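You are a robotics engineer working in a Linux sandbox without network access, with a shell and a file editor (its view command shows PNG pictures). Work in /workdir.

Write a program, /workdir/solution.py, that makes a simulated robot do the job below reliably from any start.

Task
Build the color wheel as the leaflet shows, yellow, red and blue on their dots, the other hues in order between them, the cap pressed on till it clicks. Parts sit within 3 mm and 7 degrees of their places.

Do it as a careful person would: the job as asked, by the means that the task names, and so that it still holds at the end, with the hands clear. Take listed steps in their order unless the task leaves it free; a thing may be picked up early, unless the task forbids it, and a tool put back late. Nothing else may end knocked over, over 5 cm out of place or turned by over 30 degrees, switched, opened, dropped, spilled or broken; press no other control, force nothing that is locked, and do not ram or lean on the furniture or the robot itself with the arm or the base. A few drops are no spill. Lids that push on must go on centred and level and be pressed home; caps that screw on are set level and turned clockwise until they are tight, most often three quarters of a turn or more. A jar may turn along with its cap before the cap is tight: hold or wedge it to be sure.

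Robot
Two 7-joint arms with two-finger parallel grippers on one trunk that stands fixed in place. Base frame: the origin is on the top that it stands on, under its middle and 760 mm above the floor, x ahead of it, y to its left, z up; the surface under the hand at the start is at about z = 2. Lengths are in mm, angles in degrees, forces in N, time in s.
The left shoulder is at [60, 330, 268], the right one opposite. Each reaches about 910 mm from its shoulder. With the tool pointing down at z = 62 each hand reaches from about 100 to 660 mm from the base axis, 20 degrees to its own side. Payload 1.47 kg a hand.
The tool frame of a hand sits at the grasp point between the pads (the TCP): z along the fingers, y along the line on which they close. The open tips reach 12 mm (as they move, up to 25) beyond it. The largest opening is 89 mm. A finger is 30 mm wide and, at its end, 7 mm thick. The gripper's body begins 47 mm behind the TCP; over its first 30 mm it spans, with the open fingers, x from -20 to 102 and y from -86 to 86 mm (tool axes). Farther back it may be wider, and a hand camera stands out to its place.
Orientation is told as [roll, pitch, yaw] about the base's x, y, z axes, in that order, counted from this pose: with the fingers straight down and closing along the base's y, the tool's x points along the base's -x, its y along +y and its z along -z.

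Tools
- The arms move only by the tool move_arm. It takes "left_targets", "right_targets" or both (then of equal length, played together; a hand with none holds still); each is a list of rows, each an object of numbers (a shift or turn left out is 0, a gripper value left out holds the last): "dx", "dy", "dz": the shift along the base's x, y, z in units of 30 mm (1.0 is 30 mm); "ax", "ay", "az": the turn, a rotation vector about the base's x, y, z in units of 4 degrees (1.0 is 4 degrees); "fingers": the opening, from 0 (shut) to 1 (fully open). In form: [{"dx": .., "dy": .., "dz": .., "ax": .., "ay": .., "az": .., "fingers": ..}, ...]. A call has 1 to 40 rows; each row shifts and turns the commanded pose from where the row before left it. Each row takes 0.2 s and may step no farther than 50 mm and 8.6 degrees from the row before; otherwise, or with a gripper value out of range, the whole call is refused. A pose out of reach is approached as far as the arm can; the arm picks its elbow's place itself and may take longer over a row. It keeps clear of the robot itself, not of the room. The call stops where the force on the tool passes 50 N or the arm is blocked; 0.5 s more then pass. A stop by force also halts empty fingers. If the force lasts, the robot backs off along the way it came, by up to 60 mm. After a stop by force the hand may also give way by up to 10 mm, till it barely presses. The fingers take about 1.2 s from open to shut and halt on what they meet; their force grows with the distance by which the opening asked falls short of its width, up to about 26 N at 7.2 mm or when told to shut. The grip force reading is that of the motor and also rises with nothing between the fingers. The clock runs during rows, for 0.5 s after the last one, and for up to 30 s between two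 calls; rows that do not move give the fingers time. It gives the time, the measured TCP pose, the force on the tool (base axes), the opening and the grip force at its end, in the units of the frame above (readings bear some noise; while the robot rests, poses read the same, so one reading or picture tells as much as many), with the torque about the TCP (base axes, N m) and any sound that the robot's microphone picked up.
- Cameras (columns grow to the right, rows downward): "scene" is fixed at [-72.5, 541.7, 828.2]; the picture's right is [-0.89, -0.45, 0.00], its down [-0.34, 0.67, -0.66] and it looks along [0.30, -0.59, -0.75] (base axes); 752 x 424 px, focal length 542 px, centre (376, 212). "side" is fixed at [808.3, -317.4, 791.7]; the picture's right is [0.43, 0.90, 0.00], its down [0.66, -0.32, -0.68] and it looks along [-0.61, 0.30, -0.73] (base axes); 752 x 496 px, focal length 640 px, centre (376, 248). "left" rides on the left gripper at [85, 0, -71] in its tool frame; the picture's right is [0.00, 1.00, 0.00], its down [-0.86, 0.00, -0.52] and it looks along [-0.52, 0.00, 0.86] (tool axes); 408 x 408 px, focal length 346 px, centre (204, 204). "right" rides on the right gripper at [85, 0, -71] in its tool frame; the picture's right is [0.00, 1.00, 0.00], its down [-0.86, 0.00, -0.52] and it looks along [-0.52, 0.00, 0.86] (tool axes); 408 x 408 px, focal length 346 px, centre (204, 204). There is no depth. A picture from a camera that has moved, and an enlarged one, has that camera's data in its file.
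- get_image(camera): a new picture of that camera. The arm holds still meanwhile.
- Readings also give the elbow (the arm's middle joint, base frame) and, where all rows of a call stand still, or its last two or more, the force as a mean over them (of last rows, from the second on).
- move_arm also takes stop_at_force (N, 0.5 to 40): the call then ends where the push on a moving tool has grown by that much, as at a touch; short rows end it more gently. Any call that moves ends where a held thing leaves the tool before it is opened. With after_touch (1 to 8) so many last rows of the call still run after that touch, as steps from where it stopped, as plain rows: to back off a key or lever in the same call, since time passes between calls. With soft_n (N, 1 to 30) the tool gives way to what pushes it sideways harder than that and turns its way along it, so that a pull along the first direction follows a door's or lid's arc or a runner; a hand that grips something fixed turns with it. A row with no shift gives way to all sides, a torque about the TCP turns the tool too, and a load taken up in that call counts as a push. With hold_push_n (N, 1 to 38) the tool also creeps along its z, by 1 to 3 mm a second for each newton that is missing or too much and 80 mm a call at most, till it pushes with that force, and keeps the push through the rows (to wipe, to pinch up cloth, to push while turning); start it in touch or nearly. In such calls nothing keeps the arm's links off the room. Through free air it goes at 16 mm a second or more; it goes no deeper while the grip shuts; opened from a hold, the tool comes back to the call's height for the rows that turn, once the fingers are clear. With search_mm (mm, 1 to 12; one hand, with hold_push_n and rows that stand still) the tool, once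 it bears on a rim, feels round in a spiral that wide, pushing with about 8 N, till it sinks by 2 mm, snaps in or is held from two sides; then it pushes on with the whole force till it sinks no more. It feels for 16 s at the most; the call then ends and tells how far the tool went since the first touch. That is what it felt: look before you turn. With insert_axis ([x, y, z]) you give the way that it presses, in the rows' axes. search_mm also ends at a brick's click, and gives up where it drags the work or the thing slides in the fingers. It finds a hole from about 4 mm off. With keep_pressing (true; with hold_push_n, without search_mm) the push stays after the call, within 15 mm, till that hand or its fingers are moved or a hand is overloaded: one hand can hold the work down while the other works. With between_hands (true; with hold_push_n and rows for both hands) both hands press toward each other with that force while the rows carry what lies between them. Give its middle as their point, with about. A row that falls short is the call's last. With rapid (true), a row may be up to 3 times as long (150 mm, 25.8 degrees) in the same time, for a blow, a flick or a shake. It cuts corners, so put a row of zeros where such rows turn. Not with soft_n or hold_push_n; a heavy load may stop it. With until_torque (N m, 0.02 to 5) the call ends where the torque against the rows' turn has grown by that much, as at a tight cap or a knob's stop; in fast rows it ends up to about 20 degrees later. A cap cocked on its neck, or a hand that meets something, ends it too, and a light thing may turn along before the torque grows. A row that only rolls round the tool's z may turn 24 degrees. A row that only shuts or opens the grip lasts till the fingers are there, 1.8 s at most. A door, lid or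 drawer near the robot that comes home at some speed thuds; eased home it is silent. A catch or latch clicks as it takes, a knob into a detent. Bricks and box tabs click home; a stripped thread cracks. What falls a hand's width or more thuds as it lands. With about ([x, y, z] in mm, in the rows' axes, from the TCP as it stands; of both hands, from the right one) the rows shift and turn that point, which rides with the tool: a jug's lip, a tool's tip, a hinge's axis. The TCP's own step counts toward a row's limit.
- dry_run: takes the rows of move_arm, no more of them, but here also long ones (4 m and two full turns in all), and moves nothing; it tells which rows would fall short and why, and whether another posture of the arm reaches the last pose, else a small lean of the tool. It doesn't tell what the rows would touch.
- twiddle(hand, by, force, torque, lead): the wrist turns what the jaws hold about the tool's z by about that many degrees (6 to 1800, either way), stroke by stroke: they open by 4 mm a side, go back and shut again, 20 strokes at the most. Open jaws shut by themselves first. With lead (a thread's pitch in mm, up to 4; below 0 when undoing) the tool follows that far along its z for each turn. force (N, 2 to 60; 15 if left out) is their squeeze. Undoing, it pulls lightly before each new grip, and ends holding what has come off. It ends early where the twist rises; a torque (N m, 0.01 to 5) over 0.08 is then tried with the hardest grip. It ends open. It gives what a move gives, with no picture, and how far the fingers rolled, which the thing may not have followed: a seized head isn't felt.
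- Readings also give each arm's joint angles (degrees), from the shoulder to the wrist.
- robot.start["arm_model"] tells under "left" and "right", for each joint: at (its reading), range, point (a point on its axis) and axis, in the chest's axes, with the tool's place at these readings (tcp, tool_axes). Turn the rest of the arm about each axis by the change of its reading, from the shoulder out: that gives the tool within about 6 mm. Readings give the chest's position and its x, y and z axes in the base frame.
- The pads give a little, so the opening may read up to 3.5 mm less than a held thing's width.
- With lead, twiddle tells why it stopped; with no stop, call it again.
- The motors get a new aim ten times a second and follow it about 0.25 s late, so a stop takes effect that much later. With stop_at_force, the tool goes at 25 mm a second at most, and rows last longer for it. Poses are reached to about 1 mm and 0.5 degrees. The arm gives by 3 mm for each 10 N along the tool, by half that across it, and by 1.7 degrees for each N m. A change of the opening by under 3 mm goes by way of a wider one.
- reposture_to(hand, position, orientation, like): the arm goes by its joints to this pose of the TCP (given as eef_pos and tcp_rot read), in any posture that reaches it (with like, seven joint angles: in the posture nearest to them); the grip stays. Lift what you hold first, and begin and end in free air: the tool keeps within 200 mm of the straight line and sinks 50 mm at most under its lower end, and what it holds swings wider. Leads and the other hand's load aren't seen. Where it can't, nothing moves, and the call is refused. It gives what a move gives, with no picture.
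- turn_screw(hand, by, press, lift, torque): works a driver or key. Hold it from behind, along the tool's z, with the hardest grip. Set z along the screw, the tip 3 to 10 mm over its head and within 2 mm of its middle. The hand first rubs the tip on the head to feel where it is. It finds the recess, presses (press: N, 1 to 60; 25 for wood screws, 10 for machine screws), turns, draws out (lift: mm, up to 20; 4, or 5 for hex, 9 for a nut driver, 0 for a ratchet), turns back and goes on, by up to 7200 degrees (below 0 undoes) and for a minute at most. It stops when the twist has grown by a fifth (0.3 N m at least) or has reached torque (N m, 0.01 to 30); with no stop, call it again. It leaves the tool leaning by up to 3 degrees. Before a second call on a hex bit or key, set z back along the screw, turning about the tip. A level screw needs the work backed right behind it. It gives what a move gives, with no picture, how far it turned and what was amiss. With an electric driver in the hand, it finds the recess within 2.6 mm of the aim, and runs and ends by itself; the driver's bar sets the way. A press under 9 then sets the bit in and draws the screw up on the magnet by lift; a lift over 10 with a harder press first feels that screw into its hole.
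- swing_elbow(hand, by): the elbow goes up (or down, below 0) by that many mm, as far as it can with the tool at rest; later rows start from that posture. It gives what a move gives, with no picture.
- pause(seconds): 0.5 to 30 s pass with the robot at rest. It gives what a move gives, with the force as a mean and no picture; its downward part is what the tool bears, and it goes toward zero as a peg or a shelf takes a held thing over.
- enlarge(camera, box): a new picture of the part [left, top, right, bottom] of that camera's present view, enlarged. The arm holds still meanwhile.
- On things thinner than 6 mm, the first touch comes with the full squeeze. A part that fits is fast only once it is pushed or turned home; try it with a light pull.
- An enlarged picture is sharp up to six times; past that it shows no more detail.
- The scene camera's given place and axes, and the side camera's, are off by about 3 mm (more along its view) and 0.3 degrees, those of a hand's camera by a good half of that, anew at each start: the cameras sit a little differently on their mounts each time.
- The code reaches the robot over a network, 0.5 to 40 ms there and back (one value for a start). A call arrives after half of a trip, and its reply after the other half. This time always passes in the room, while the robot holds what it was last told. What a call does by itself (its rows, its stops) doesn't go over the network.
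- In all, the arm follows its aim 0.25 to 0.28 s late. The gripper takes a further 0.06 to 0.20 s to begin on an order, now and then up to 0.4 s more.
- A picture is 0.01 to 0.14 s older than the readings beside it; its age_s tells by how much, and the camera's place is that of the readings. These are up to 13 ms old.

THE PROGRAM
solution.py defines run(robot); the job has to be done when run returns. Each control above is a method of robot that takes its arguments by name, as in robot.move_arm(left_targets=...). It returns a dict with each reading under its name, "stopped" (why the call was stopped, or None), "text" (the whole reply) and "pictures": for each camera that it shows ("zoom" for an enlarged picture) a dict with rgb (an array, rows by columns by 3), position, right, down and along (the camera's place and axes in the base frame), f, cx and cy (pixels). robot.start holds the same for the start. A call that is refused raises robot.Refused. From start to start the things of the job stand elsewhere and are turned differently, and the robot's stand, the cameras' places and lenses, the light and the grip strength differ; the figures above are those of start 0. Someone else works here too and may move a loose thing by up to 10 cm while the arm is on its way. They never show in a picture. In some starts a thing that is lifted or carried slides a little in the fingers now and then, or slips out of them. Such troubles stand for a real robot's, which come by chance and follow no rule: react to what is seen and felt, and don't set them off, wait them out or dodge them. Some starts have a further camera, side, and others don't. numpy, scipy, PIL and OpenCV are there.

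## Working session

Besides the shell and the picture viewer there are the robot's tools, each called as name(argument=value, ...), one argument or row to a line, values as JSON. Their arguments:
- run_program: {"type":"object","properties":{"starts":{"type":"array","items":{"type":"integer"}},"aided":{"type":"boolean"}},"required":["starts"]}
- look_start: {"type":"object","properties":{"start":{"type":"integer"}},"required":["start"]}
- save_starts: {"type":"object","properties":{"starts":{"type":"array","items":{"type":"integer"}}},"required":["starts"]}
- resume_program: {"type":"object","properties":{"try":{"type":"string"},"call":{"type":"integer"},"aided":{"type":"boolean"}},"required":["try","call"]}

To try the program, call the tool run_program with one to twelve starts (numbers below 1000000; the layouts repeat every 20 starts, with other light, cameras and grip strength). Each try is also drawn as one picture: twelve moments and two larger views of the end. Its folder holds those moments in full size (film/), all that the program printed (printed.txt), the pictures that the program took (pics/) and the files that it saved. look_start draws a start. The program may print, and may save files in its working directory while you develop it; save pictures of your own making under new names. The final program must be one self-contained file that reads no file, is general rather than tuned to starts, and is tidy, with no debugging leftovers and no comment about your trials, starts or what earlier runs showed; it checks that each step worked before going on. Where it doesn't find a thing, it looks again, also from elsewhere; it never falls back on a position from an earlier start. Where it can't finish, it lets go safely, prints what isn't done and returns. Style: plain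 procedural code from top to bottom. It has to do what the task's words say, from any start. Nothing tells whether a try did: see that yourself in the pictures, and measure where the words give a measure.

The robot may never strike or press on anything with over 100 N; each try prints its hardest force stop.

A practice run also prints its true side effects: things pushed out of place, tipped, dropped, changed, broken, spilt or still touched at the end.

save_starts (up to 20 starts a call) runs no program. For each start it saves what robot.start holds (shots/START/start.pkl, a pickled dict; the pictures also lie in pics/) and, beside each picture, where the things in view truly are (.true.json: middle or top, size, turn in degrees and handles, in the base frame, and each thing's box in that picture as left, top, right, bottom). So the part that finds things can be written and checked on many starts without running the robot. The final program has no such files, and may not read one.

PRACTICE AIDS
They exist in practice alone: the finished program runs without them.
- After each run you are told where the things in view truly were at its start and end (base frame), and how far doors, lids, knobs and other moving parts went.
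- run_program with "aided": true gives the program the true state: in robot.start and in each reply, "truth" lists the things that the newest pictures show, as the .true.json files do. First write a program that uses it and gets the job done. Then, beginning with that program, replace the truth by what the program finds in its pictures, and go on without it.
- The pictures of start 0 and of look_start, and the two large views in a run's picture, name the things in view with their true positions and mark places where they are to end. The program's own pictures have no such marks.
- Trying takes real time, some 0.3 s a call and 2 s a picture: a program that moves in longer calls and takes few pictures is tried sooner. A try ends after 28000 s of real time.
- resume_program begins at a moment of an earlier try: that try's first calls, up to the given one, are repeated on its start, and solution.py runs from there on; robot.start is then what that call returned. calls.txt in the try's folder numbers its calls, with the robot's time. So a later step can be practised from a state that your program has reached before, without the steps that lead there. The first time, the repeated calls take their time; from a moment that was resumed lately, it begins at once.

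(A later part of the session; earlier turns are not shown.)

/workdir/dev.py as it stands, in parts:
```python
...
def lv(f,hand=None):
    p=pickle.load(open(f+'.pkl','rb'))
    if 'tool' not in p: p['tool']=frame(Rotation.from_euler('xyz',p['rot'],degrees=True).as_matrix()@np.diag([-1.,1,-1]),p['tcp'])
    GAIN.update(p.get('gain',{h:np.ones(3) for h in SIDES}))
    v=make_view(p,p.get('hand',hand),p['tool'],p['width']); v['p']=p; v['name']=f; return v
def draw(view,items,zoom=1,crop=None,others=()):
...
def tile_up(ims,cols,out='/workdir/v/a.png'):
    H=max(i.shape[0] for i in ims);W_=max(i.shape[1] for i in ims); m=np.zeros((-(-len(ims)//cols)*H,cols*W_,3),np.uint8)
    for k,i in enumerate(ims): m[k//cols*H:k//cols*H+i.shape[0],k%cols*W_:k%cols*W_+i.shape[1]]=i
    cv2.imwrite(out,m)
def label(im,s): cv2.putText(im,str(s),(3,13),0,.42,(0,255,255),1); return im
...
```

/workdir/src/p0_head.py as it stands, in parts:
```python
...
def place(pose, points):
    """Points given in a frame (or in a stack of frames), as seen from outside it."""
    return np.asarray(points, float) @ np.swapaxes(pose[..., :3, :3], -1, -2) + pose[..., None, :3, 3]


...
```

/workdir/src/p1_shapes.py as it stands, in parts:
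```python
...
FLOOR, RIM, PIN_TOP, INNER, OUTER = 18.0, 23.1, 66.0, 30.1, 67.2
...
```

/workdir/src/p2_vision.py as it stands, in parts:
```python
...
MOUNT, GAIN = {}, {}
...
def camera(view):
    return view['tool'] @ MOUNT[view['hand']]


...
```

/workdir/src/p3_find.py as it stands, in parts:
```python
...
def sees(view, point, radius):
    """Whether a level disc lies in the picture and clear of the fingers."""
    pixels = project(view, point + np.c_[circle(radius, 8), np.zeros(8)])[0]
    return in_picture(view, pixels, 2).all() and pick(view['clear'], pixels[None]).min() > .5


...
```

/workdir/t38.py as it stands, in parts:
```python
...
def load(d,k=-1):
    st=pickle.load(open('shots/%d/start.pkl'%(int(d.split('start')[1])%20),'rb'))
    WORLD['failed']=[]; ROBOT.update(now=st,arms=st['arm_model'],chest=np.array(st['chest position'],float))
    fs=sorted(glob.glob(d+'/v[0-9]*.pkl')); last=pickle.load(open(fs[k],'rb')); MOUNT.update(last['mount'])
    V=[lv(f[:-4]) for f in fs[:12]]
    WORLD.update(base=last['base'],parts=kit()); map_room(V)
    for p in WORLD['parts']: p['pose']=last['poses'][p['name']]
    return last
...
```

run_program(
  starts=[32,52,60,63,89,91,103,112,114,47,35,26],
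  aided=true,
)

```text
start 32: the program ran to its end; ended at 2111 s after 1262 calls; force stops 0; side effects: none; picture: runs/030_start32/film.png
truly, at the start (base frame, mm): color wheel base middle [267.0, 2.0, 35.0], turned -90.0 degrees; yellow tile middle [267.0, 265.0, 23.0], turned -90.0 degrees; amber tile middle [325.0, 210.0, 21.0], turned -98.0 degrees; orange tile middle [209.0, 320.0, 23.0], turned 90.0 degrees; vermilion tile middle [325.0, 375.0, 21.0], turned -80.0 degrees; red tile middle [209.0, 210.0, 23.0], turned -105.0 degrees; magenta tile middle [325.0, 320.0, 21.0], turned -105.0 degrees; violet tile middle [165.0, 377.0, 18.0], turned -174.0 degrees; indigo tile middle [267.0, 320.0, 21.0], turned -98.0 degrees; blue tile middle [325.0, 265.0, 23.0], turned 80.0 degrees; teal tile middle [209.0, 265.0, 21.0], turned -80.0 degrees; green tile middle [267.0, 210.0, 23.0], turned 90.0 degrees; lime tile middle [267.0, 375.0, 21.0], turned 80.0 degrees; yellow center piece middle [265.0, -213.0, 23.0], turned -90.0 degrees; red center piece middle [325.0, -148.0, 21.0], turned -79.0 degrees; blue center piece middle [207.0, -213.0, 23.0], turned -90.0 degrees
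truly, at the end (base frame, mm): color wheel base middle [266.0, 3.0, 35.0], turned -90.0 degrees; yellow tile middle [334.0, 3.0, 33.0], turned -90.0 degrees; amber tile middle [324.0, -31.0, 31.0], turned -119.0 degrees; orange tile middle [300.0, -55.0, 33.0], turned -150.0 degrees; vermilion tile middle [266.0, -64.0, 31.0], turned -179.0 degrees; red tile middle [233.0, -55.0, 33.0], turned 150.0 degrees; magenta tile middle [208.0, -31.0, 31.0], turned 121.0 degrees; violet tile middle [199.0, 3.0, 33.0], turned 90.0 degrees; indigo tile middle [208.0, 36.0, 31.0], turned 60.0 degrees; blue tile middle [233.0, 61.0, 33.0], turned 30.0 degrees; teal tile middle [267.0, 70.0, 31.0], turned 0.0 degrees; green tile middle [300.0, 60.0, 33.0], turned -31.0 degrees; lime tile middle [324.0, 36.0, 31.0], turned -60.0 degrees; yellow center piece middle [296.0, 2.0, 33.0], turned -90.0 degrees; red center piece middle [251.0, -24.0, 33.0], turned 150.0 degrees; blue center piece middle [251.0, 29.0, 33.0], turned 30.0 degrees
The color wheel is built.

start 52: the program ran to its end; ended at 1659 s after 1032 calls; force stops 0; side effects: none; picture: runs/030_start52/film.png
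truly, at the start (base frame, mm): color wheel base middle [267.0, 2.0, 35.0], turned -90.0 degrees; yellow tile middle [267.0, 265.0, 23.0], turned -90.0 degrees; amber tile middle [325.0, 210.0, 21.0], turned -98.0 degrees; orange tile middle [209.0, 320.0, 23.0], turned 90.0 degrees; vermilion tile middle [325.0, 375.0, 21.0], turned -80.0 degrees; red tile middle [209.0, 210.0, 23.0], turned -105.0 degrees; magenta tile middle [325.0, 320.0, 21.0], turned -105.0 degrees; violet tile middle [165.0, 377.0, 18.0], turned -174.0 degrees; indigo tile middle [267.0, 320.0, 21.0], turned -98.0 degrees; blue tile middle [325.0, 265.0, 23.0], turned 80.0 degrees; teal tile middle [209.0, 265.0, 21.0], turned -80.0 degrees; green tile middle [267.0, 210.0, 23.0], turned 90.0 degrees; lime tile middle [267.0, 375.0, 21.0], turned 80.0 degrees; yellow center piece middle [265.0, -213.0, 23.0], turned -90.0 degrees; red center piece middle [325.0, -148.0, 21.0], turned -79.0 degrees; blue center piece middle [207.0, -213.0, 23.0], turned -90.0 degrees
truly, at the end (base frame, mm): color wheel base middle [267.0, 2.0, 35.0], turned -90.0 degrees; yellow tile middle [334.0, 2.0, 33.0], turned -89.0 degrees; amber tile middle [325.0, -32.0, 31.0], turned -120.0 degrees; orange tile middle [301.0, -57.0, 33.0], turned -150.0 degrees; vermilion tile middle [267.0, -65.0, 31.0], turned 179.0 degrees; red tile middle [234.0, -57.0, 33.0], turned 150.0 degrees; magenta tile middle [209.0, -32.0, 31.0], turned 120.0 degrees; violet tile middle [200.0, 1.0, 33.0], turned 90.0 degrees; indigo tile middle [209.0, 35.0, 31.0], turned 59.0 degrees; blue tile middle [234.0, 60.0, 33.0], turned 30.0 degrees; teal tile middle [267.0, 68.0, 31.0], turned -1.0 degrees; green tile middle [301.0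, 60.0, 33.0], turned -30.0 degrees; lime tile middle [325.0, 35.0, 31.0], turned -60.0 degrees; yellow center piece middle [297.0, 2.0, 33.0], turned -90.0 degrees; red center piece middle [252.0, -24.0, 33.0], turned 150.0 degrees; blue center piece middle [252.0, 28.0, 33.0], turned 30.0 degrees
The color wheel is built.

start 60: the program ran to its end; ended at 1198 s after 786 calls; force stops 0; side effects: none; picture: runs/030_start60/film.png
truly, at the start (base frame, mm): color wheel base middle [222.0, -59.0, 34.0], turned 90.0 degrees; yellow tile middle [267.0, 165.0, 23.0], turned -90.0 degrees; amber tile middle [325.0, 111.0, 21.0], turned -98.0 degrees; orange tile middle [209.0, 220.0, 23.0], turned 90.0 degrees; vermilion tile middle [331.0, 318.0, 17.0], turned 116.0 degrees; red tile middle [190.0, 85.0, 23.0], turned -52.0 degrees; magenta tile middle [340.0, 219.0, 21.0], turned 173.0 degrees; violet tile middle [209.0, 275.0, 23.0], turned -90.0 degrees; indigo tile middle [267.0, 221.0, 21.0], turned -98.0 degrees; blue tile middle [325.0, 165.0, 23.0], turned 80.0 degrees; teal tile middle [209.0, 165.0, 21.0], turned -80.0 degrees; green tile middle [266.0, 73.0, 21.0], turned 126.0 degrees; lime tile middle [267.0, 275.0, 21.0], turned 80.0 degrees; yellow center piece middle [265.0, -313.0, 23.0], turned -90.0 degrees; red center piece middle [323.0, -313.0, 23.0], turned -90.0 degrees; blue center piece middle [202.0, -367.0, 23.0], turned 71.0 degrees
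truly, at the end (base frame, mm): color wheel base middle [222.0, -58.0, 34.0], turned 90.0 degrees; yellow tile middle [155.0, -59.0, 30.0], turned 90.0 degrees; amber tile middle [164.0, -25.0, 29.0], turned 60.0 degrees; orange tile middle [189.0, 0.0, 31.0], turned 30.0 degrees; vermilion tile middle [222.0, 9.0, 30.0], turned 0.0 degrees; red tile middle [256.0, 0.0, 32.0], turned -30.0 degrees; magenta tile middle [280.0, -24.0, 31.0], turned -60.0 degrees; violet tile middle [289.0, -58.0, 33.0], turned -89.0 degrees; indigo tile middle [281.0, -92.0, 31.0], turned -119.0 degrees; blue tile middle [257.0, -116.0, 32.0], turned -149.0 degrees; teal tile middle [223.0, -126.0, 30.0], turned -179.0 degrees; green tile middle [189.0, -116.0, 31.0], turned 150.0 degrees; lime tile middle [164.0, -92.0, 29.0], turned 120.0 degrees; yellow center piece middle [193.0, -58.0, 31.0], turned 91.0 degrees; red center piece middle [237.0, -32.0, 32.0], turned -30.0 degrees; blue center piece middle [237.0, -84.0, 32.0], turned -149.0 degrees
The color wheel is built.

start 63: the program ran to its end; ended at 3238 s after 1792 calls; force stops 0; side effects: none; picture: runs/030_start63/film.png
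truly, at the start (base frame, mm): color wheel base middle [267.0, 60.0, 35.0], turned -90.0 degrees; yellow tile middle [267.0, 315.0, 23.0], turned -90.0 degrees; amber tile middle [325.0, 260.0, 21.0], turned -98.0 degrees; orange tile middle [209.0, 370.0, 23.0], turned 90.0 degrees; vermilion tile middle [337.0, 445.0, 21.0], turned 172.0 degrees; red tile middle [163.0, 223.0, 17.0], turned -131.0 degrees; magenta tile middle [325.0, 370.0, 21.0], turned -105.0 degrees; violet tile middle [209.0, 425.0, 23.0], turned -90.0 degrees; indigo tile middle [267.0, 370.0, 21.0], turned -98.0 degrees; blue tile middle [325.0, 315.0, 23.0], turned 80.0 degrees; teal tile middle [202.0, 295.0, 21.0], turned 79.0 degrees; green tile middle [267.0, 260.0, 23.0], turned 90.0 degrees; lime tile middle [267.0, 456.0, 21.0], turned -138.0 degrees; yellow center piece middle [265.0, -163.0, 23.0], turned -90.0 degrees; red center piece middle [323.0, -163.0, 23.0], turned -90.0 degrees; blue center piece middle [207.0, -163.0, 23.0], turned -90.0 degrees
truly, at the end (base frame, mm): color wheel base middle [267.0, 60.0, 35.0], turned -90.0 degrees; yellow tile middle [334.0, 60.0, 33.0], turned -90.0 degrees; amber tile middle [326.0, 27.0, 31.0], turned -120.0 degrees; orange tile middle [301.0, 2.0, 33.0], turned -150.0 degrees; vermilion tile middle [268.0, -7.0, 31.0], turned 180.0 degrees; red tile middle [234.0, 1.0, 33.0], turned 150.0 degrees; magenta tile middle [210.0, 27.0, 31.0], turned 120.0 degrees; violet tile middle [201.0, 60.0, 33.0], turned 90.0 degrees; indigo tile middle [210.0, 93.0, 31.0], turned 61.0 degrees; blue tile middle [234.0, 118.0, 33.0], turned 31.0 degrees; teal tile middle [267.0, 127.0, 31.0], turned 0.0 degrees; green tile middle [300.0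, 118.0, 33.0], turned -30.0 degrees; lime tile middle [325.0, 94.0, 31.0], turned -60.0 degrees; yellow center piece middle [297.0, 59.0, 33.0], turned -90.0 degrees; red center piece middle [252.0, 34.0, 33.0], turned 150.0 degrees; blue center piece middle [252.0, 86.0, 33.0], turned 30.0 degrees
The color wheel is built.

start 89: the program ran to its end; ended at 1961 s after 1170 calls; force stops 0; side effects: none; picture: runs/030_start89/film.png
truly, at the start (base frame, mm): color wheel base middle [240.0, -69.0, 34.0], turned -179.0 degrees; yellow tile middle [267.0, 165.0, 23.0], turned -90.0 degrees; amber tile middle [333.0, 95.0, 21.0], turned 25.0 degrees; orange tile middle [209.0, 220.0, 23.0], turned 90.0 degrees; vermilion tile middle [325.0, 275.0, 21.0], turned -80.0 degrees; red tile middle [209.0, 110.0, 23.0], turned -105.0 degrees; magenta tile middle [325.0, 220.0, 21.0], turned -105.0 degrees; violet tile middle [213.0, 294.0, 23.0], turned 175.0 degrees; indigo tile middle [267.0, 220.0, 21.0], turned -98.0 degrees; blue tile middle [325.0, 165.0, 23.0], turned 80.0 degrees; teal tile middle [209.0, 165.0, 21.0], turned -80.0 degrees; green tile middle [267.0, 110.0, 23.0], turned 90.0 degrees; lime tile middle [267.0, 275.0, 21.0], turned 80.0 degrees; yellow center piece middle [265.0, -290.0, 23.0], turned -94.0 degrees; red center piece middle [322.0, -294.0, 23.0], turned -94.0 degrees; blue center piece middle [179.0, -274.0, 23.0], turned -150.0 degrees
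truly, at the end (base frame, mm): color wheel base middle [240.0, -69.0, 34.0], turned -179.0 degrees; yellow tile middle [241.0, -136.0, 32.0], turned -179.0 degrees; amber tile middle [208.0, -127.0, 30.0], turned 151.0 degrees; orange tile middle [183.0, -103.0, 31.0], turned 121.0 degrees; vermilion tile middle [174.0, -70.0, 29.0], turned 91.0 degrees; red tile middle [183.0, -37.0, 31.0], turned 61.0 degrees; magenta tile middle [207.0, -12.0, 30.0], turned 31.0 degrees; violet tile middle [240.0, -3.0, 32.0], turned 0.0 degrees; indigo tile middle [273.0, -11.0, 31.0], turned -30.0 degrees; blue tile middle [298.0, -34.0, 33.0], turned -59.0 degrees; teal tile middle [308.0, -69.0, 31.0], turned -89.0 degrees; green tile middle [298.0, -102.0, 33.0], turned -119.0 degrees; lime tile middle [274.0, -126.0, 31.0], turned -149.0 degrees; yellow center piece middle [241.0, -99.0, 32.0], turned -179.0 degrees; red center piece middle [214.0, -54.0, 31.0], turned 61.0 degrees; blue center piece middle [266.0, -54.0, 32.0], turned -59.0 degrees
The color wheel is built.

start 91: the program ran to its end; ended at 2505 s after 1442 calls; force stops 0; side effects: none; picture: runs/030_start91/film.png
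truly, at the start (base frame, mm): color wheel base middle [235.0, -33.0, 35.0], turned -106.0 degrees; yellow tile middle [267.0, 215.0, 23.0], turned -90.0 degrees; amber tile middle [325.0, 160.0, 21.0], turned -98.0 degrees; orange tile middle [183.0, 270.0, 23.0], turned -15.0 degrees; vermilion tile middle [335.0, 366.0, 17.0], turned 144.0 degrees; red tile middle [211.0, 119.0, 19.0], turned -60.0 degrees; magenta tile middle [325.0, 270.0, 21.0], turned -105.0 degrees; violet tile middle [180.0, 365.0, 19.0], turned 161.0 degrees; indigo tile middle [267.0, 270.0, 21.0], turned -98.0 degrees; blue tile middle [325.0, 215.0, 23.0], turned 80.0 degrees; teal tile middle [209.0, 215.0, 21.0], turned -80.0 degrees; green tile middle [267.0, 160.0, 23.0], turned 90.0 degrees; lime tile middle [275.0, 344.0, 21.0], turned -94.0 degrees; yellow center piece middle [252.0, -250.0, 23.0], turned -95.0 degrees; red center piece middle [317.0, -242.0, 23.0], turned 67.0 degrees; blue center piece middle [173.0, -268.0, 23.0], turned 82.0 degrees
truly, at the end (base frame, mm): color wheel base middle [237.0, -31.0, 35.0], turned -105.0 degrees; yellow tile middle [301.0, -49.0, 33.0], turned -105.0 degrees; amber tile middle [284.0, -79.0, 31.0], turned -135.0 degrees; orange tile middle [254.0, -96.0, 33.0], turned -165.0 degrees; vermilion tile middle [220.0, -95.0, 31.0], turned 165.0 degrees; red tile middle [190.0, -78.0, 32.0], turned 135.0 degrees; magenta tile middle [173.0, -48.0, 31.0], turned 105.0 degrees; violet tile middle [173.0, -13.0, 33.0], turned 75.0 degrees; indigo tile middle [190.0, 16.0, 31.0], turned 45.0 degrees; blue tile middle [220.0, 33.0, 33.0], turned 14.0 degrees; teal tile middle [255.0, 33.0, 31.0], turned -15.0 degrees; green tile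 middle [285.0, 16.0, 33.0], turned -46.0 degrees; lime tile middle [301.0, -14.0, 31.0], turned -75.0 degrees; yellow center piece middle [266.0, -40.0, 33.0], turned -106.0 degrees; red center piece middle [215.0, -53.0, 33.0], turned 134.0 degrees; blue center piece middle [230.0, -3.0, 33.0], turned 14.0 degrees
The color wheel is built.

start 103: the program ran to its end; ended at 2335 s after 1366 calls; force stops 0; side effects: none; picture: runs/030_start103/film.png
truly, at the start (base frame, mm): color wheel base middle [267.0, 60.0, 35.0], turned -90.0 degrees; yellow tile middle [267.0, 315.0, 23.0], turned -90.0 degrees; amber tile middle [325.0, 260.0, 21.0], turned -98.0 degrees; orange tile middle [209.0, 370.0, 23.0], turned 90.0 degrees; vermilion tile middle [337.0, 445.0, 21.0], turned 172.0 degrees; red tile middle [163.0, 223.0, 17.0], turned -131.0 degrees; magenta tile middle [325.0, 370.0, 21.0], turned -105.0 degrees; violet tile middle [209.0, 425.0, 23.0], turned -90.0 degrees; indigo tile middle [267.0, 370.0, 21.0], turned -98.0 degrees; blue tile middle [325.0, 315.0, 23.0], turned 80.0 degrees; teal tile middle [202.0, 295.0, 21.0], turned 79.0 degrees; green tile middle [267.0, 260.0, 23.0], turned 90.0 degrees; lime tile middle [267.0, 456.0, 21.0], turned -138.0 degrees; yellow center piece middle [265.0, -163.0, 23.0], turned -90.0 degrees; red center piece middle [323.0, -163.0, 23.0], turned -90.0 degrees; blue center piece middle [207.0, -163.0, 23.0], turned -90.0 degrees
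truly, at the end (base frame, mm): color wheel base middle [268.0, 60.0, 35.0], turned -90.0 degrees; yellow tile middle [335.0, 60.0, 33.0], turned -91.0 degrees; amber tile middle [326.0, 27.0, 31.0], turned -121.0 degrees; orange tile middle [300.0, 2.0, 33.0], turned -151.0 degrees; vermilion tile middle [267.0, -7.0, 31.0], turned 179.0 degrees; red tile middle [233.0, 3.0, 33.0], turned 149.0 degrees; magenta tile middle [209.0, 27.0, 31.0], turned 119.0 degrees; violet tile middle [200.0, 61.0, 33.0], turned 90.0 degrees; indigo tile middle [210.0, 94.0, 31.0], turned 60.0 degrees; blue tile middle [234.0, 119.0, 33.0], turned 30.0 degrees; teal tile middle [268.0, 128.0, 31.0], turned 0.0 degrees; green tile middle [301.0, 118.0, 33.0], turned -31.0 degrees; lime tile middle [326.0, 93.0, 31.0], turned -61.0 degrees; yellow center piece middle [297.0, 61.0, 33.0], turned -90.0 degrees; red center piece middle [252.0, 34.0, 33.0], turned 150.0 degrees; blue center piece middle [253.0, 86.0, 33.0], turned 29.0 degrees
The color wheel is built.

start 112: the program ran to its end; ended at 1463 s after 948 calls; force stops 0; side effects: none; picture: runs/030_start112/film.png
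truly, at the start (base frame, mm): color wheel base middle [267.0, 2.0, 35.0], turned -90.0 degrees; yellow tile middle [267.0, 265.0, 23.0], turned -90.0 degrees; amber tile middle [325.0, 210.0, 21.0], turned -98.0 degrees; orange tile middle [209.0, 320.0, 23.0], turned 90.0 degrees; vermilion tile middle [325.0, 375.0, 21.0], turned -80.0 degrees; red tile middle [209.0, 210.0, 23.0], turned -105.0 degrees; magenta tile middle [325.0, 320.0, 21.0], turned -105.0 degrees; violet tile middle [165.0, 377.0, 18.0], turned -174.0 degrees; indigo tile middle [267.0, 320.0, 21.0], turned -98.0 degrees; blue tile middle [325.0, 265.0, 23.0], turned 80.0 degrees; teal tile middle [209.0, 265.0, 21.0], turned -80.0 degrees; green tile middle [267.0, 210.0, 23.0], turned 90.0 degrees; lime tile middle [267.0, 375.0, 21.0], turned 80.0 degrees; yellow center piece middle [265.0, -213.0, 23.0], turned -90.0 degrees; red center piece middle [325.0, -148.0, 21.0], turned -79.0 degrees; blue center piece middle [207.0, -213.0, 23.0], turned -90.0 degrees
truly, at the end (base frame, mm): color wheel base middle [267.0, 2.0, 35.0], turned -90.0 degrees; yellow tile middle [334.0, 3.0, 33.0], turned -90.0 degrees; amber tile middle [325.0, -31.0, 31.0], turned -120.0 degrees; orange tile middle [300.0, -56.0, 33.0], turned -150.0 degrees; vermilion tile middle [266.0, -64.0, 31.0], turned 180.0 degrees; red tile middle [233.0, -55.0, 33.0], turned 150.0 degrees; magenta tile middle [208.0, -31.0, 31.0], turned 119.0 degrees; violet tile middle [199.0, 3.0, 33.0], turned 90.0 degrees; indigo tile middle [208.0, 36.0, 31.0], turned 60.0 degrees; blue tile middle [233.0, 61.0, 33.0], turned 30.0 degrees; teal tile middle [267.0, 69.0, 31.0], turned 0.0 degrees; green tile middle [300.0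, 60.0, 33.0], turned -31.0 degrees; lime tile middle [325.0, 36.0, 31.0], turned -60.0 degrees; yellow center piece middle [296.0, 2.0, 33.0], turned -90.0 degrees; red center piece middle [252.0, -24.0, 33.0], turned 150.0 degrees; blue center piece middle [252.0, 28.0, 33.0], turned 30.0 degrees
The color wheel is built.

start 114: the program ran to its end; ended at 1475 s after 945 calls; force stops 0; side effects: none; picture: runs/030_start114/film.png
truly, at the start (base frame, mm): color wheel base middle [220.0, -60.0, 34.0], turned 70.0 degrees; yellow tile middle [267.0, 165.0, 23.0], turned -90.0 degrees; amber tile middle [325.0, 111.0, 21.0], turned -98.0 degrees; orange tile middle [209.0, 220.0, 23.0], turned 90.0 degrees; vermilion tile middle [325.0, 275.0, 21.0], turned -80.0 degrees; red tile middle [209.0, 111.0, 23.0], turned -105.0 degrees; magenta tile middle [325.0, 221.0, 21.0], turned -105.0 degrees; violet tile middle [162.0, 280.0, 18.0], turned 104.0 degrees; indigo tile middle [267.0, 221.0, 21.0], turned -98.0 degrees; blue tile middle [325.0, 165.0, 23.0], turned 80.0 degrees; teal tile middle [209.0, 165.0, 21.0], turned -80.0 degrees; green tile middle [267.0, 110.0, 23.0], turned 90.0 degrees; lime tile middle [267.0, 316.0, 17.0], turned 118.0 degrees; yellow center piece middle [262.0, -274.0, 23.0], turned 92.0 degrees; red center piece middle [328.0, -240.0, 20.0], turned -92.0 degrees; blue center piece middle [170.0, -304.0, 21.0], turned 140.0 degrees
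truly, at the end (base frame, mm): color wheel base middle [220.0, -60.0, 34.0], turned 70.0 degrees; yellow tile middle [157.0, -37.0, 30.0], turned 70.0 degrees; amber tile middle [177.0, -8.0, 29.0], turned 40.0 degrees; orange tile middle [209.0, 6.0, 31.0], turned 9.0 degrees; vermilion tile middle [243.0, 3.0, 30.0], turned -20.0 degrees; red tile middle [272.0, -17.0, 32.0], turned -50.0 degrees; magenta tile middle [286.0, -49.0, 31.0], turned -81.0 degrees; violet tile middle [283.0, -84.0, 33.0], turned -110.0 degrees; indigo tile middle [262.0, -112.0, 31.0], turned -140.0 degrees; blue tile middle [230.0, -126.0, 32.0], turned -170.0 degrees; teal tile middle [196.0, -122.0, 30.0], turned 160.0 degrees; green tile middle [168.0, -102.0, 31.0], turned 130.0 degrees; lime tile middle [154.0, -71.0, 29.0], turned 99.0 degrees; yellow center piece middle [192.0, -50.0, 31.0], turned 70.0 degrees; red center piece middle [242.0, -41.0, 32.0], turned -50.0 degrees; blue center piece middle [225.0, -90.0, 32.0], turned -171.0 degrees
The color wheel is built.

start 47: the program ran to its end; ended at 1210 s after 806 calls; force stops 0; side effects: none; picture: runs/030_start47/film.png
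truly, at the start (base frame, mm): color wheel base middle [243.0, -23.0, 35.0], turned -80.0 degrees; yellow tile middle [267.0, 265.0, 23.0], turned -90.0 degrees; amber tile middle [325.0, 210.0, 21.0], turned -98.0 degrees; orange tile middle [165.0, 330.0, 18.0], turned -89.0 degrees; vermilion tile middle [325.0, 375.0, 21.0], turned -80.0 degrees; red tile middle [167.0, 190.0, 19.0], turned -71.0 degrees; magenta tile middle [325.0, 320.0, 21.0], turned -105.0 degrees; violet tile middle [200.0, 397.0, 23.0], turned -6.0 degrees; indigo tile middle [267.0, 320.0, 21.0], turned -98.0 degrees; blue tile middle [325.0, 265.0, 23.0], turned 80.0 degrees; teal tile middle [209.0, 265.0, 21.0], turned -80.0 degrees; green tile middle [267.0, 210.0, 23.0], turned 90.0 degrees; lime tile middle [267.0, 375.0, 21.0], turned 80.0 degrees; yellow center piece middle [265.0, -213.0, 23.0], turned -90.0 degrees; red center piece middle [323.0, -213.0, 23.0], turned -90.0 degrees; blue center piece middle [182.0, -207.0, 23.0], turned 108.0 degrees
truly, at the end (base frame, mm): color wheel base middle [243.0, -23.0, 35.0], turned -80.0 degrees; yellow tile middle [309.0, -12.0, 33.0], turned -80.0 degrees; amber tile middle [306.0, -46.0, 31.0], turned -110.0 degrees; orange tile middle [287.0, -75.0, 33.0], turned -140.0 degrees; vermilion tile middle [255.0, -89.0, 31.0], turned -170.0 degrees; red tile middle [220.0, -87.0, 33.0], turned 161.0 degrees; magenta tile middle [192.0, -66.0, 31.0], turned 130.0 degrees; violet tile middle [178.0, -36.0, 33.0], turned 100.0 degrees; indigo tile middle [181.0, -1.0, 31.0], turned 70.0 degrees; blue tile middle [201.0, 28.0, 33.0], turned 40.0 degrees; teal tile middle [231.0, 42.0, 31.0], turned 10.0 degrees; green tile middle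 [266.0, 39.0, 33.0], turned -20.0 degrees; lime tile middle [295.0, 20.0, 31.0], turned -50.0 degrees; yellow center piece middle [273.0, -18.0, 33.0], turned -79.0 degrees; red center piece middle [233.0, -52.0, 33.0], turned 160.0 degrees; blue center piece middle [224.0, -1.0, 33.0], turned 40.0 degrees
The color wheel is built.

start 35: the program ran to its end; ended at 1373 s after 903 calls; force stops 0; side effects: none; picture: runs/030_start35/film.png
truly, at the start (base frame, mm): color wheel base middle [267.0, 60.0, 35.0], turned -90.0 degrees; yellow tile middle [267.0, 315.0, 23.0], turned -90.0 degrees; amber tile middle [339.0, 251.0, 21.0], turned 119.0 degrees; orange tile middle [209.0, 370.0, 23.0], turned 90.0 degrees; vermilion tile middle [325.0, 425.0, 21.0], turned -80.0 degrees; red tile middle [183.0, 219.0, 19.0], turned -53.0 degrees; magenta tile middle [325.0, 370.0, 21.0], turned -105.0 degrees; violet tile middle [189.0, 438.0, 23.0], turned -42.0 degrees; indigo tile middle [267.0, 370.0, 21.0], turned -98.0 degrees; blue tile middle [325.0, 315.0, 23.0], turned 80.0 degrees; teal tile middle [209.0, 315.0, 21.0], turned -80.0 degrees; green tile middle [267.0, 260.0, 23.0], turned 90.0 degrees; lime tile middle [259.0, 461.0, 19.0], turned 39.0 degrees; yellow center piece middle [265.0, -163.0, 23.0], turned -90.0 degrees; red center piece middle [303.0, -80.0, 15.0], turned 17.0 degrees; blue center piece middle [207.0, -163.0, 23.0], turned -90.0 degrees
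truly, at the end (base frame, mm): color wheel base middle [267.0, 60.0, 35.0], turned -90.0 degrees; yellow tile middle [334.0, 60.0, 33.0], turned -89.0 degrees; amber tile middle [325.0, 26.0, 31.0], turned -120.0 degrees; orange tile middle [301.0, 2.0, 33.0], turned -150.0 degrees; vermilion tile middle [268.0, -7.0, 31.0], turned -179.0 degrees; red tile middle [234.0, 1.0, 33.0], turned 150.0 degrees; magenta tile middle [210.0, 27.0, 31.0], turned 120.0 degrees; violet tile middle [201.0, 59.0, 33.0], turned 90.0 degrees; indigo tile middle [209.0, 93.0, 31.0], turned 61.0 degrees; blue tile middle [234.0, 118.0, 33.0], turned 30.0 degrees; teal tile middle [267.0, 127.0, 31.0], turned 0.0 degrees; green tile middle [300.0, 118.0, 33.0], turned -30.0 degrees; lime tile middle [325.0, 93.0, 31.0], turned -59.0 degrees; yellow center piece middle [297.0, 59.0, 33.0], turned -90.0 degrees; red center piece middle [252.0, 34.0, 33.0], turned 150.0 degrees; blue center piece middle [252.0, 85.0, 33.0], turned 30.0 degrees
The color wheel is built.

start 26: the program ran to its end; ended at 1249 s after 824 calls; force stops 0; side effects: none; picture: runs/030_start26/film.png
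truly, at the start (base frame, mm): color wheel base middle [230.0, 4.0, 34.0], turned -169.0 degrees; yellow tile middle [267.0, 265.0, 23.0], turned -90.0 degrees; amber tile middle [325.0, 210.0, 21.0], turned -98.0 degrees; orange tile middle [209.0, 320.0, 23.0], turned 90.0 degrees; vermilion tile middle [341.0, 413.0, 19.0], turned -86.0 degrees; red tile middle [209.0, 210.0, 23.0], turned -105.0 degrees; magenta tile middle [325.0, 320.0, 21.0], turned -105.0 degrees; violet tile middle [164.0, 385.0, 19.0], turned 75.0 degrees; indigo tile middle [267.0, 320.0, 21.0], turned -98.0 degrees; blue tile middle [325.0, 265.0, 23.0], turned 80.0 degrees; teal tile middle [209.0, 265.0, 21.0], turned -80.0 degrees; green tile middle [267.0, 210.0, 23.0], turned 90.0 degrees; lime tile middle [267.0, 375.0, 21.0], turned 80.0 degrees; yellow center piece middle [265.0, -213.0, 23.0], turned -90.0 degrees; red center piece middle [323.0, -213.0, 23.0], turned -90.0 degrees; blue center piece middle [170.0, -207.0, 20.0], turned 81.0 degrees
truly, at the end (base frame, mm): color wheel base middle [230.0, 4.0, 34.0], turned -169.0 degrees; yellow tile middle [243.0, -62.0, 32.0], turned -169.0 degrees; amber tile middle [208.0, -59.0, 30.0], turned 161.0 degrees; orange tile middle [178.0, -40.0, 31.0], turned 131.0 degrees; vermilion tile middle [164.0, -9.0, 29.0], turned 102.0 degrees; red tile middle [166.0, 25.0, 31.0], turned 71.0 degrees; magenta tile middle [185.0, 54.0, 30.0], turned 41.0 degrees; violet tile middle [217.0, 70.0, 32.0], turned 11.0 degrees; indigo tile middle [251.0, 67.0, 31.0], turned -19.0 degrees; blue tile middle [280.0, 48.0, 33.0], turned -48.0 degrees; teal tile middle [295.0, 17.0, 31.0], turned -79.0 degrees; green tile middle [293.0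, -18.0, 33.0], turned -108.0 degrees; lime tile middle [273.0, -46.0, 31.0], turned -139.0 degrees; yellow center piece middle [235.0, -25.0, 32.0], turned -169.0 degrees; red center piece middle [201.0, 13.0, 31.0], turned 71.0 degrees; blue center piece middle [252.0, 24.0, 32.0], turned -49.0 degrees
The color wheel is built.
```

```bash
cd /workdir && cp -r src src_bak8 && python an2.py 030 170; ls runs/030_start32 | grep -v pkl; ls runs/030_start32/film
```

```text
== 030_start26 821 1241 The color wheel is built. 
   yellow center piece @210: i95 P MISSw0.0 i92 i92 P .i92
   violet tile @434: i79 P>rest SLID(v87 4 1 1 -2 -5 -2) .PUT_ASIDE i83 P .i95
   indigo tile @579: i91 P SLID(v126 2 -1 3 0 -1 -0) .i90
== 030_start32 1257 2103 The color wheel is built. 
   red center piece @137: i68 P .i85
   yellow center piece @192: i90 P ....i55 i0
   violet tile @421: i84 P>rest .PUT_ASIDE i66 P .i86
   missing [] (73.3s): i93 P !ref .i38 i0 FOLLOW_BASE
   orange tile @530: RESURVEY i50
   teal tile @610: i90 P !ref SLID(v143 -3 0 3 0 -1 -1) .i88
   vermilion tile @741: i87 P .i65 i0
   review astray ['orange tile', 'vermilion tile'] 0.3/0 1.9/1 
   orange tile @804: i54 i43
   vermilion tile @819: i57 i0
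   review astray ['orange tile', 'vermilion tile'] 0.3/0 1.9/1 
   orange tile @840: i59 i46
   vermilion tile @854: i55 i0
   collar @891: i89 P .i69
   missing [] (13.8s): i33 i33 i32 i18 FOLLOW_BASE
   cap @1107: RESURVEY i33 i33 i28 i28 i25 i32 i34 i63 P .i84
   review astray ['orange tile', 'vermilion tile', 'pointer'] 0
   missing [] (13.2s): i51 i46 FOLLOW_BASE
   orange tile @1184: RESURVEY i55
   vermilion tile @1196: i49 i58
   pointer @1230: i65 i42 i42 i37 i42
   review astray ['orange tile', 'amber tile'] 0.3/0 1.9/1 0.4/
   orange tile @1251: i62 i65
   amber tile @1257: i77
== 030_start35 898 1363 The color wheel is built. 
   yellow center piece @180: i94 P SLID(v38 0 -0 2 -0 0 4) .i80
   red tile @254: i76 P !ref .i86
   indigo tile @514: i90 P !ref ..i88
   amber tile @711: i84 P .i53 i5 FOLLOW_BASE P SLID(v153 -2 -1 -2 1 -4 0) .......PECK .....i63 i0
   collar @809: i68 P>rest .PUT_ASIDE i73 P ...PECK PIN ...PECK !move_arm stopped in row 5 (left hand): it sank and bears again, or i i76
== 030_start47 802 1201 The color wheel is built. 
   red tile @253: i83 P SLID(v55 1 -1 2 -5 -11 -2) .i96
   violet tile @365: i92 P !ref .i97
   orange tile @433: i81 Pplate>rest .PUT_ASIDE i80 P .i97
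   indigo tile @542: i90 P SLID(v123 2 0 4 -0 0 -0) .i91
   magenta tile @591: i87 P .......i92
== 030_start52 1028 1650 The color wheel is built. 
   violet tile @393: i77 P>rest .PUT_ASIDE i77 P .i93
   teal tile @506: i89 P !ref .i87
   missing [] (54.8s): i38 i38 i44 i44 i40 i40 FOLLOW_BASE
   pointer @834: RESURVEY i71 P .i75
   missing [] (9.6s): i35 i35 i37 i37 i43 i23 i23 FOLLOW_BASE
   cap @1019: RESURVEY i29 i29 i32 i32 i32 i32 i66 P SLID(v255 0 -0 -0 -0 0 -24) .i82
== 030_start60 783 1188 The color wheel is built. 
   blue center piece @98: i92 P .i69
   yellow tile @297: i93 P ..i69
== 030_start63 1789 3232 The color wheel is built. 
   missing ['yellow tile'] (69.2s): i85 P .i41 i0 FOLLOW_BASE
   yellow tile @357: RESURVEY i55 i55
   teal tile @557: i90 P BASE?0.93 FOLLOW_BASE .i92
   missing ['amber tile'] (54.1s): i90 P ..i44 i0 FOLLOW_BASE
   amber tile @998: RESURVEY i29
   review astray ['yellow tile', 'amber tile'] 0.7/0 0.4/0 0.4/
   yellow tile @1041: i50 i50 i56 i56 i16
   missing ['amber tile'] (47.0s): i48 i47 FOLLOW_BASE
   amber tile @1116: RESURVEY i34
   review astray ['yellow tile', 'amber tile'] 0.7/0 0.4/0 0.4/
   yellow tile @1161: i59 i50 i58 i58 i40 i40
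   missing ['amber tile'] (49.8s): i48 i50 FOLLOW_BASE
   amber tile @1235: RESURVEY i39
   cap @1354: i75 P SLID(v350 -0 0 -0 0 0 24) .i89
   review astray ['yellow tile', 'amber tile'] 0.7/0 0.4/0 0.4/
   yellow tile @1393: i52 i58 i58 i51 i51
   missing ['amber tile'] (19.9s): i44 FOLLOW_BASE
   amber tile @1685: RESURVEY i31 i31
   review astray ['yellow tile', 'amber tile'] 0.7/0 0.4/0 0.4/
   yellow tile @1719: i57 i50 i58 i58
   missing ['amber tile'] (16.8s): i48 i48 FOLLOW_BASE
   amber tile @1789: RESURVEY
== 030_start89 1167 1952 The color wheel is built. 
   missing ['cap'] (97.5s): 
   yellow tile @337: i81 P MISSw0.0 i91 i91 P .i83
   missing [] (57.0s): i82 P SLID(v179 -3 2 3 -0 -1 -0) ..i34 i34 i24 i31 FOLLOW_BASE
   pointer @1092: RESURVEY i36 i33 i33 i34 i34 i40 i35 i35 i42 i42 i38 i40 i44 i58 FOLLOW_BASE P SWIVEL i77
   cap @1158: i30 i28 i32 i64 P SLID(v279 -1 1 -0 -0 0 25) SLID(v283 0 0 -0 -0 -0 -18) .i83
== 030_start91 1440 2496 The color wheel is built. 
   red center piece @142: i67 P ..i84
   missing [] (94.3s): i93 P .i38 i0 FOLLOW_BASE
   yellow center piece @242: RESURVEY i66
   yellow tile @352: i83 P ..i66
   violet tile @463: i78 P BASE?0.87 FOLLOW_BASE ..i89
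   missing ['orange tile'] (80.8s): i91 P BASE?0.82 FOLLOW_BASE .i48 i0 FOLLOW_BASE
   orange tile @580: RESURVEY i61
   missing ['amber tile'] (77.1s): i88 P .i46 i0 FOLLOW_BASE
   amber tile @901: RESURVEY i60 i60
   review astray ['amber tile'] 0.8/1 1.4/0 2.2/1 0.3/0 2.3/2 0
   amber tile @976: i51 i54 i54 P SLID(v233 -2 -0 -1 -1 -3 1) .....i56 i55 i55
   review astray ['amber tile'] 0.8/1 1.4/0 2.2/1 0.3/0 2.3/2 0
   amber tile @997: i64 i23
   collar @1126: i81 P SLID(v252 0 1 -2 -7 -1 -24) .i55 i0 i28 i32 FOLLOW_BASE P BASE?0.96 FOLLOW_BASE SLID(v278 -1 -0 0 -1 1 -25) SLID(v279 1 0 -1 -0 -3 17) .i72
   review astray ['orange tile', 'amber tile'] 0.8/1 1.4/0 2.2/
   orange tile @1224: i63 i63
   missing ['amber tile'] (17.4s): i39 i27 FOLLOW_BASE
   amber tile @1345: RESURVEY i50
   review astray ['orange tile', 'amber tile'] 0.8/1 1.4/0 2.2/
   orange tile @1366: i63 i60
   missing ['amber tile'] (26.7s): i39 FOLLOW_BASE
   amber tile @1440: RESURVEY i17 i51
== 030_start103 1363 2328 The color wheel is built. 
   red center piece @143: i67 P ..i80
   yellow center piece @189: i94 P .i68
   blue tile @227: i91 P SLID(v51 0 -1 -1 3 -1 7) .i99
   orange tile @410: i93 P .i63 i0
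   vermilion tile @590: i88 P .i67
   missing ['amber tile'] (56.4s): i91 P .i45 i0 FOLLOW_BASE
   amber tile @708: RESURVEY i49 i51 i51
   review astray ['orange tile', 'vermilion tile', 'amber tile'
   orange tile @729: i59 i46
   vermilion tile @741: i61 i62
   amber tile @765: i55 i51 i55 i55
   pointer @943: i82 P .i54 i32 i32 i35 i35 FOLLOW_BASE P SWIVEL i65 i37 i37 i36 i36
   missing [] (12.8s): i38 i37 i31 FOLLOW_BASE
   cap @1208: RESURVEY i33 i33 i33 i33 i22 i33 i33 i33 i-10 i67 P SLID(v308 0 0 -0 0 1 6) .i87
   review astray ['orange tile', 'pointer'] 0.3/0 0.8/1 0.6/0 0
   orange tile @1229: i60 i58
   pointer @1235: i72
   review astray ['orange tile', 'amber tile'] 0.3/0 0.8/1 0.6/
   orange tile @1256: i51 i55
   missing [] (14.2s): i49 i52 i49 i49 FOLLOW_BASE
   amber tile @1363: RESURVEY i42 i46 i46 i44
== 030_start112 943 1454 The color wheel is built. 
   violet tile @389: i83 P>rest .PUT_ASIDE i85 P .i93
   orange tile @436: i92 P !ref .i93
   teal tile @508: i90 P !ref .i95
   missing [] (14.3s): i35 i35 i40 i25 i25 i32 i32 FOLLOW_BASE
   cap @934: RESURVEY i38 i38 i34 i40 i40 i71 P .i88
== 030_start114 941 1464 The color wheel is built. 
   blue center piece @126: i84 P>rest .PUT_ASIDE i93 P .i83
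   violet tile @449: i86 P>rest .PUT_ASIDE i91 P ..i84
   collar @846: i67 P>rest .PUT_ASIDE i79 P !ref BASE?0.82 FOLLOW_BASE BASE?0.82 FOLLOW_BASE .i73
   cap @932: i64 i63 P SLID(v201 -0 1 -0 -1 1 -6) .i83
calls.txt
film
film.png
log.txt
pics
printed.txt
solution.py
00_0s.png
01_53s.png
02_144s.png
03_204s.png
04_323s.png
05_498s.png
06_760s.png
07_989s.png
08_1224s.png
09_1439s.png
10_1770s.png
11_2111s.png
```

```bash
cd /workdir && export OMP_NUM_THREADS=1 && cat > ends.py <<'E'
# last vertical close view of the wheel from each try of a run
from dev import *
ims=[]
for d in sorted(glob.glob('runs/%s*'%sys.argv[1]),key=lambda s:int(s.split('start')[1])):
    for f in sorted(glob.glob(d+'/v[0-9]*.pkl'))[::-1]:
        p=pickle.load(open(f,'rb')); MOUNT.update(p['mount']); v=lv(f[:-4]); c=place(p['base'],[(0,0,RIM)])[0]
        if camera(v)[2,2]<-.96 and sees(v,c,50): break
    ims.append(label(draw(dict(v,rgb=v['rgb']**1.2),[],crop=(c,100,330)),d[5:]+f[-9:-4]))
tile_up(ims,4)
E
python ends.py 030
```

```text
(no output)
```

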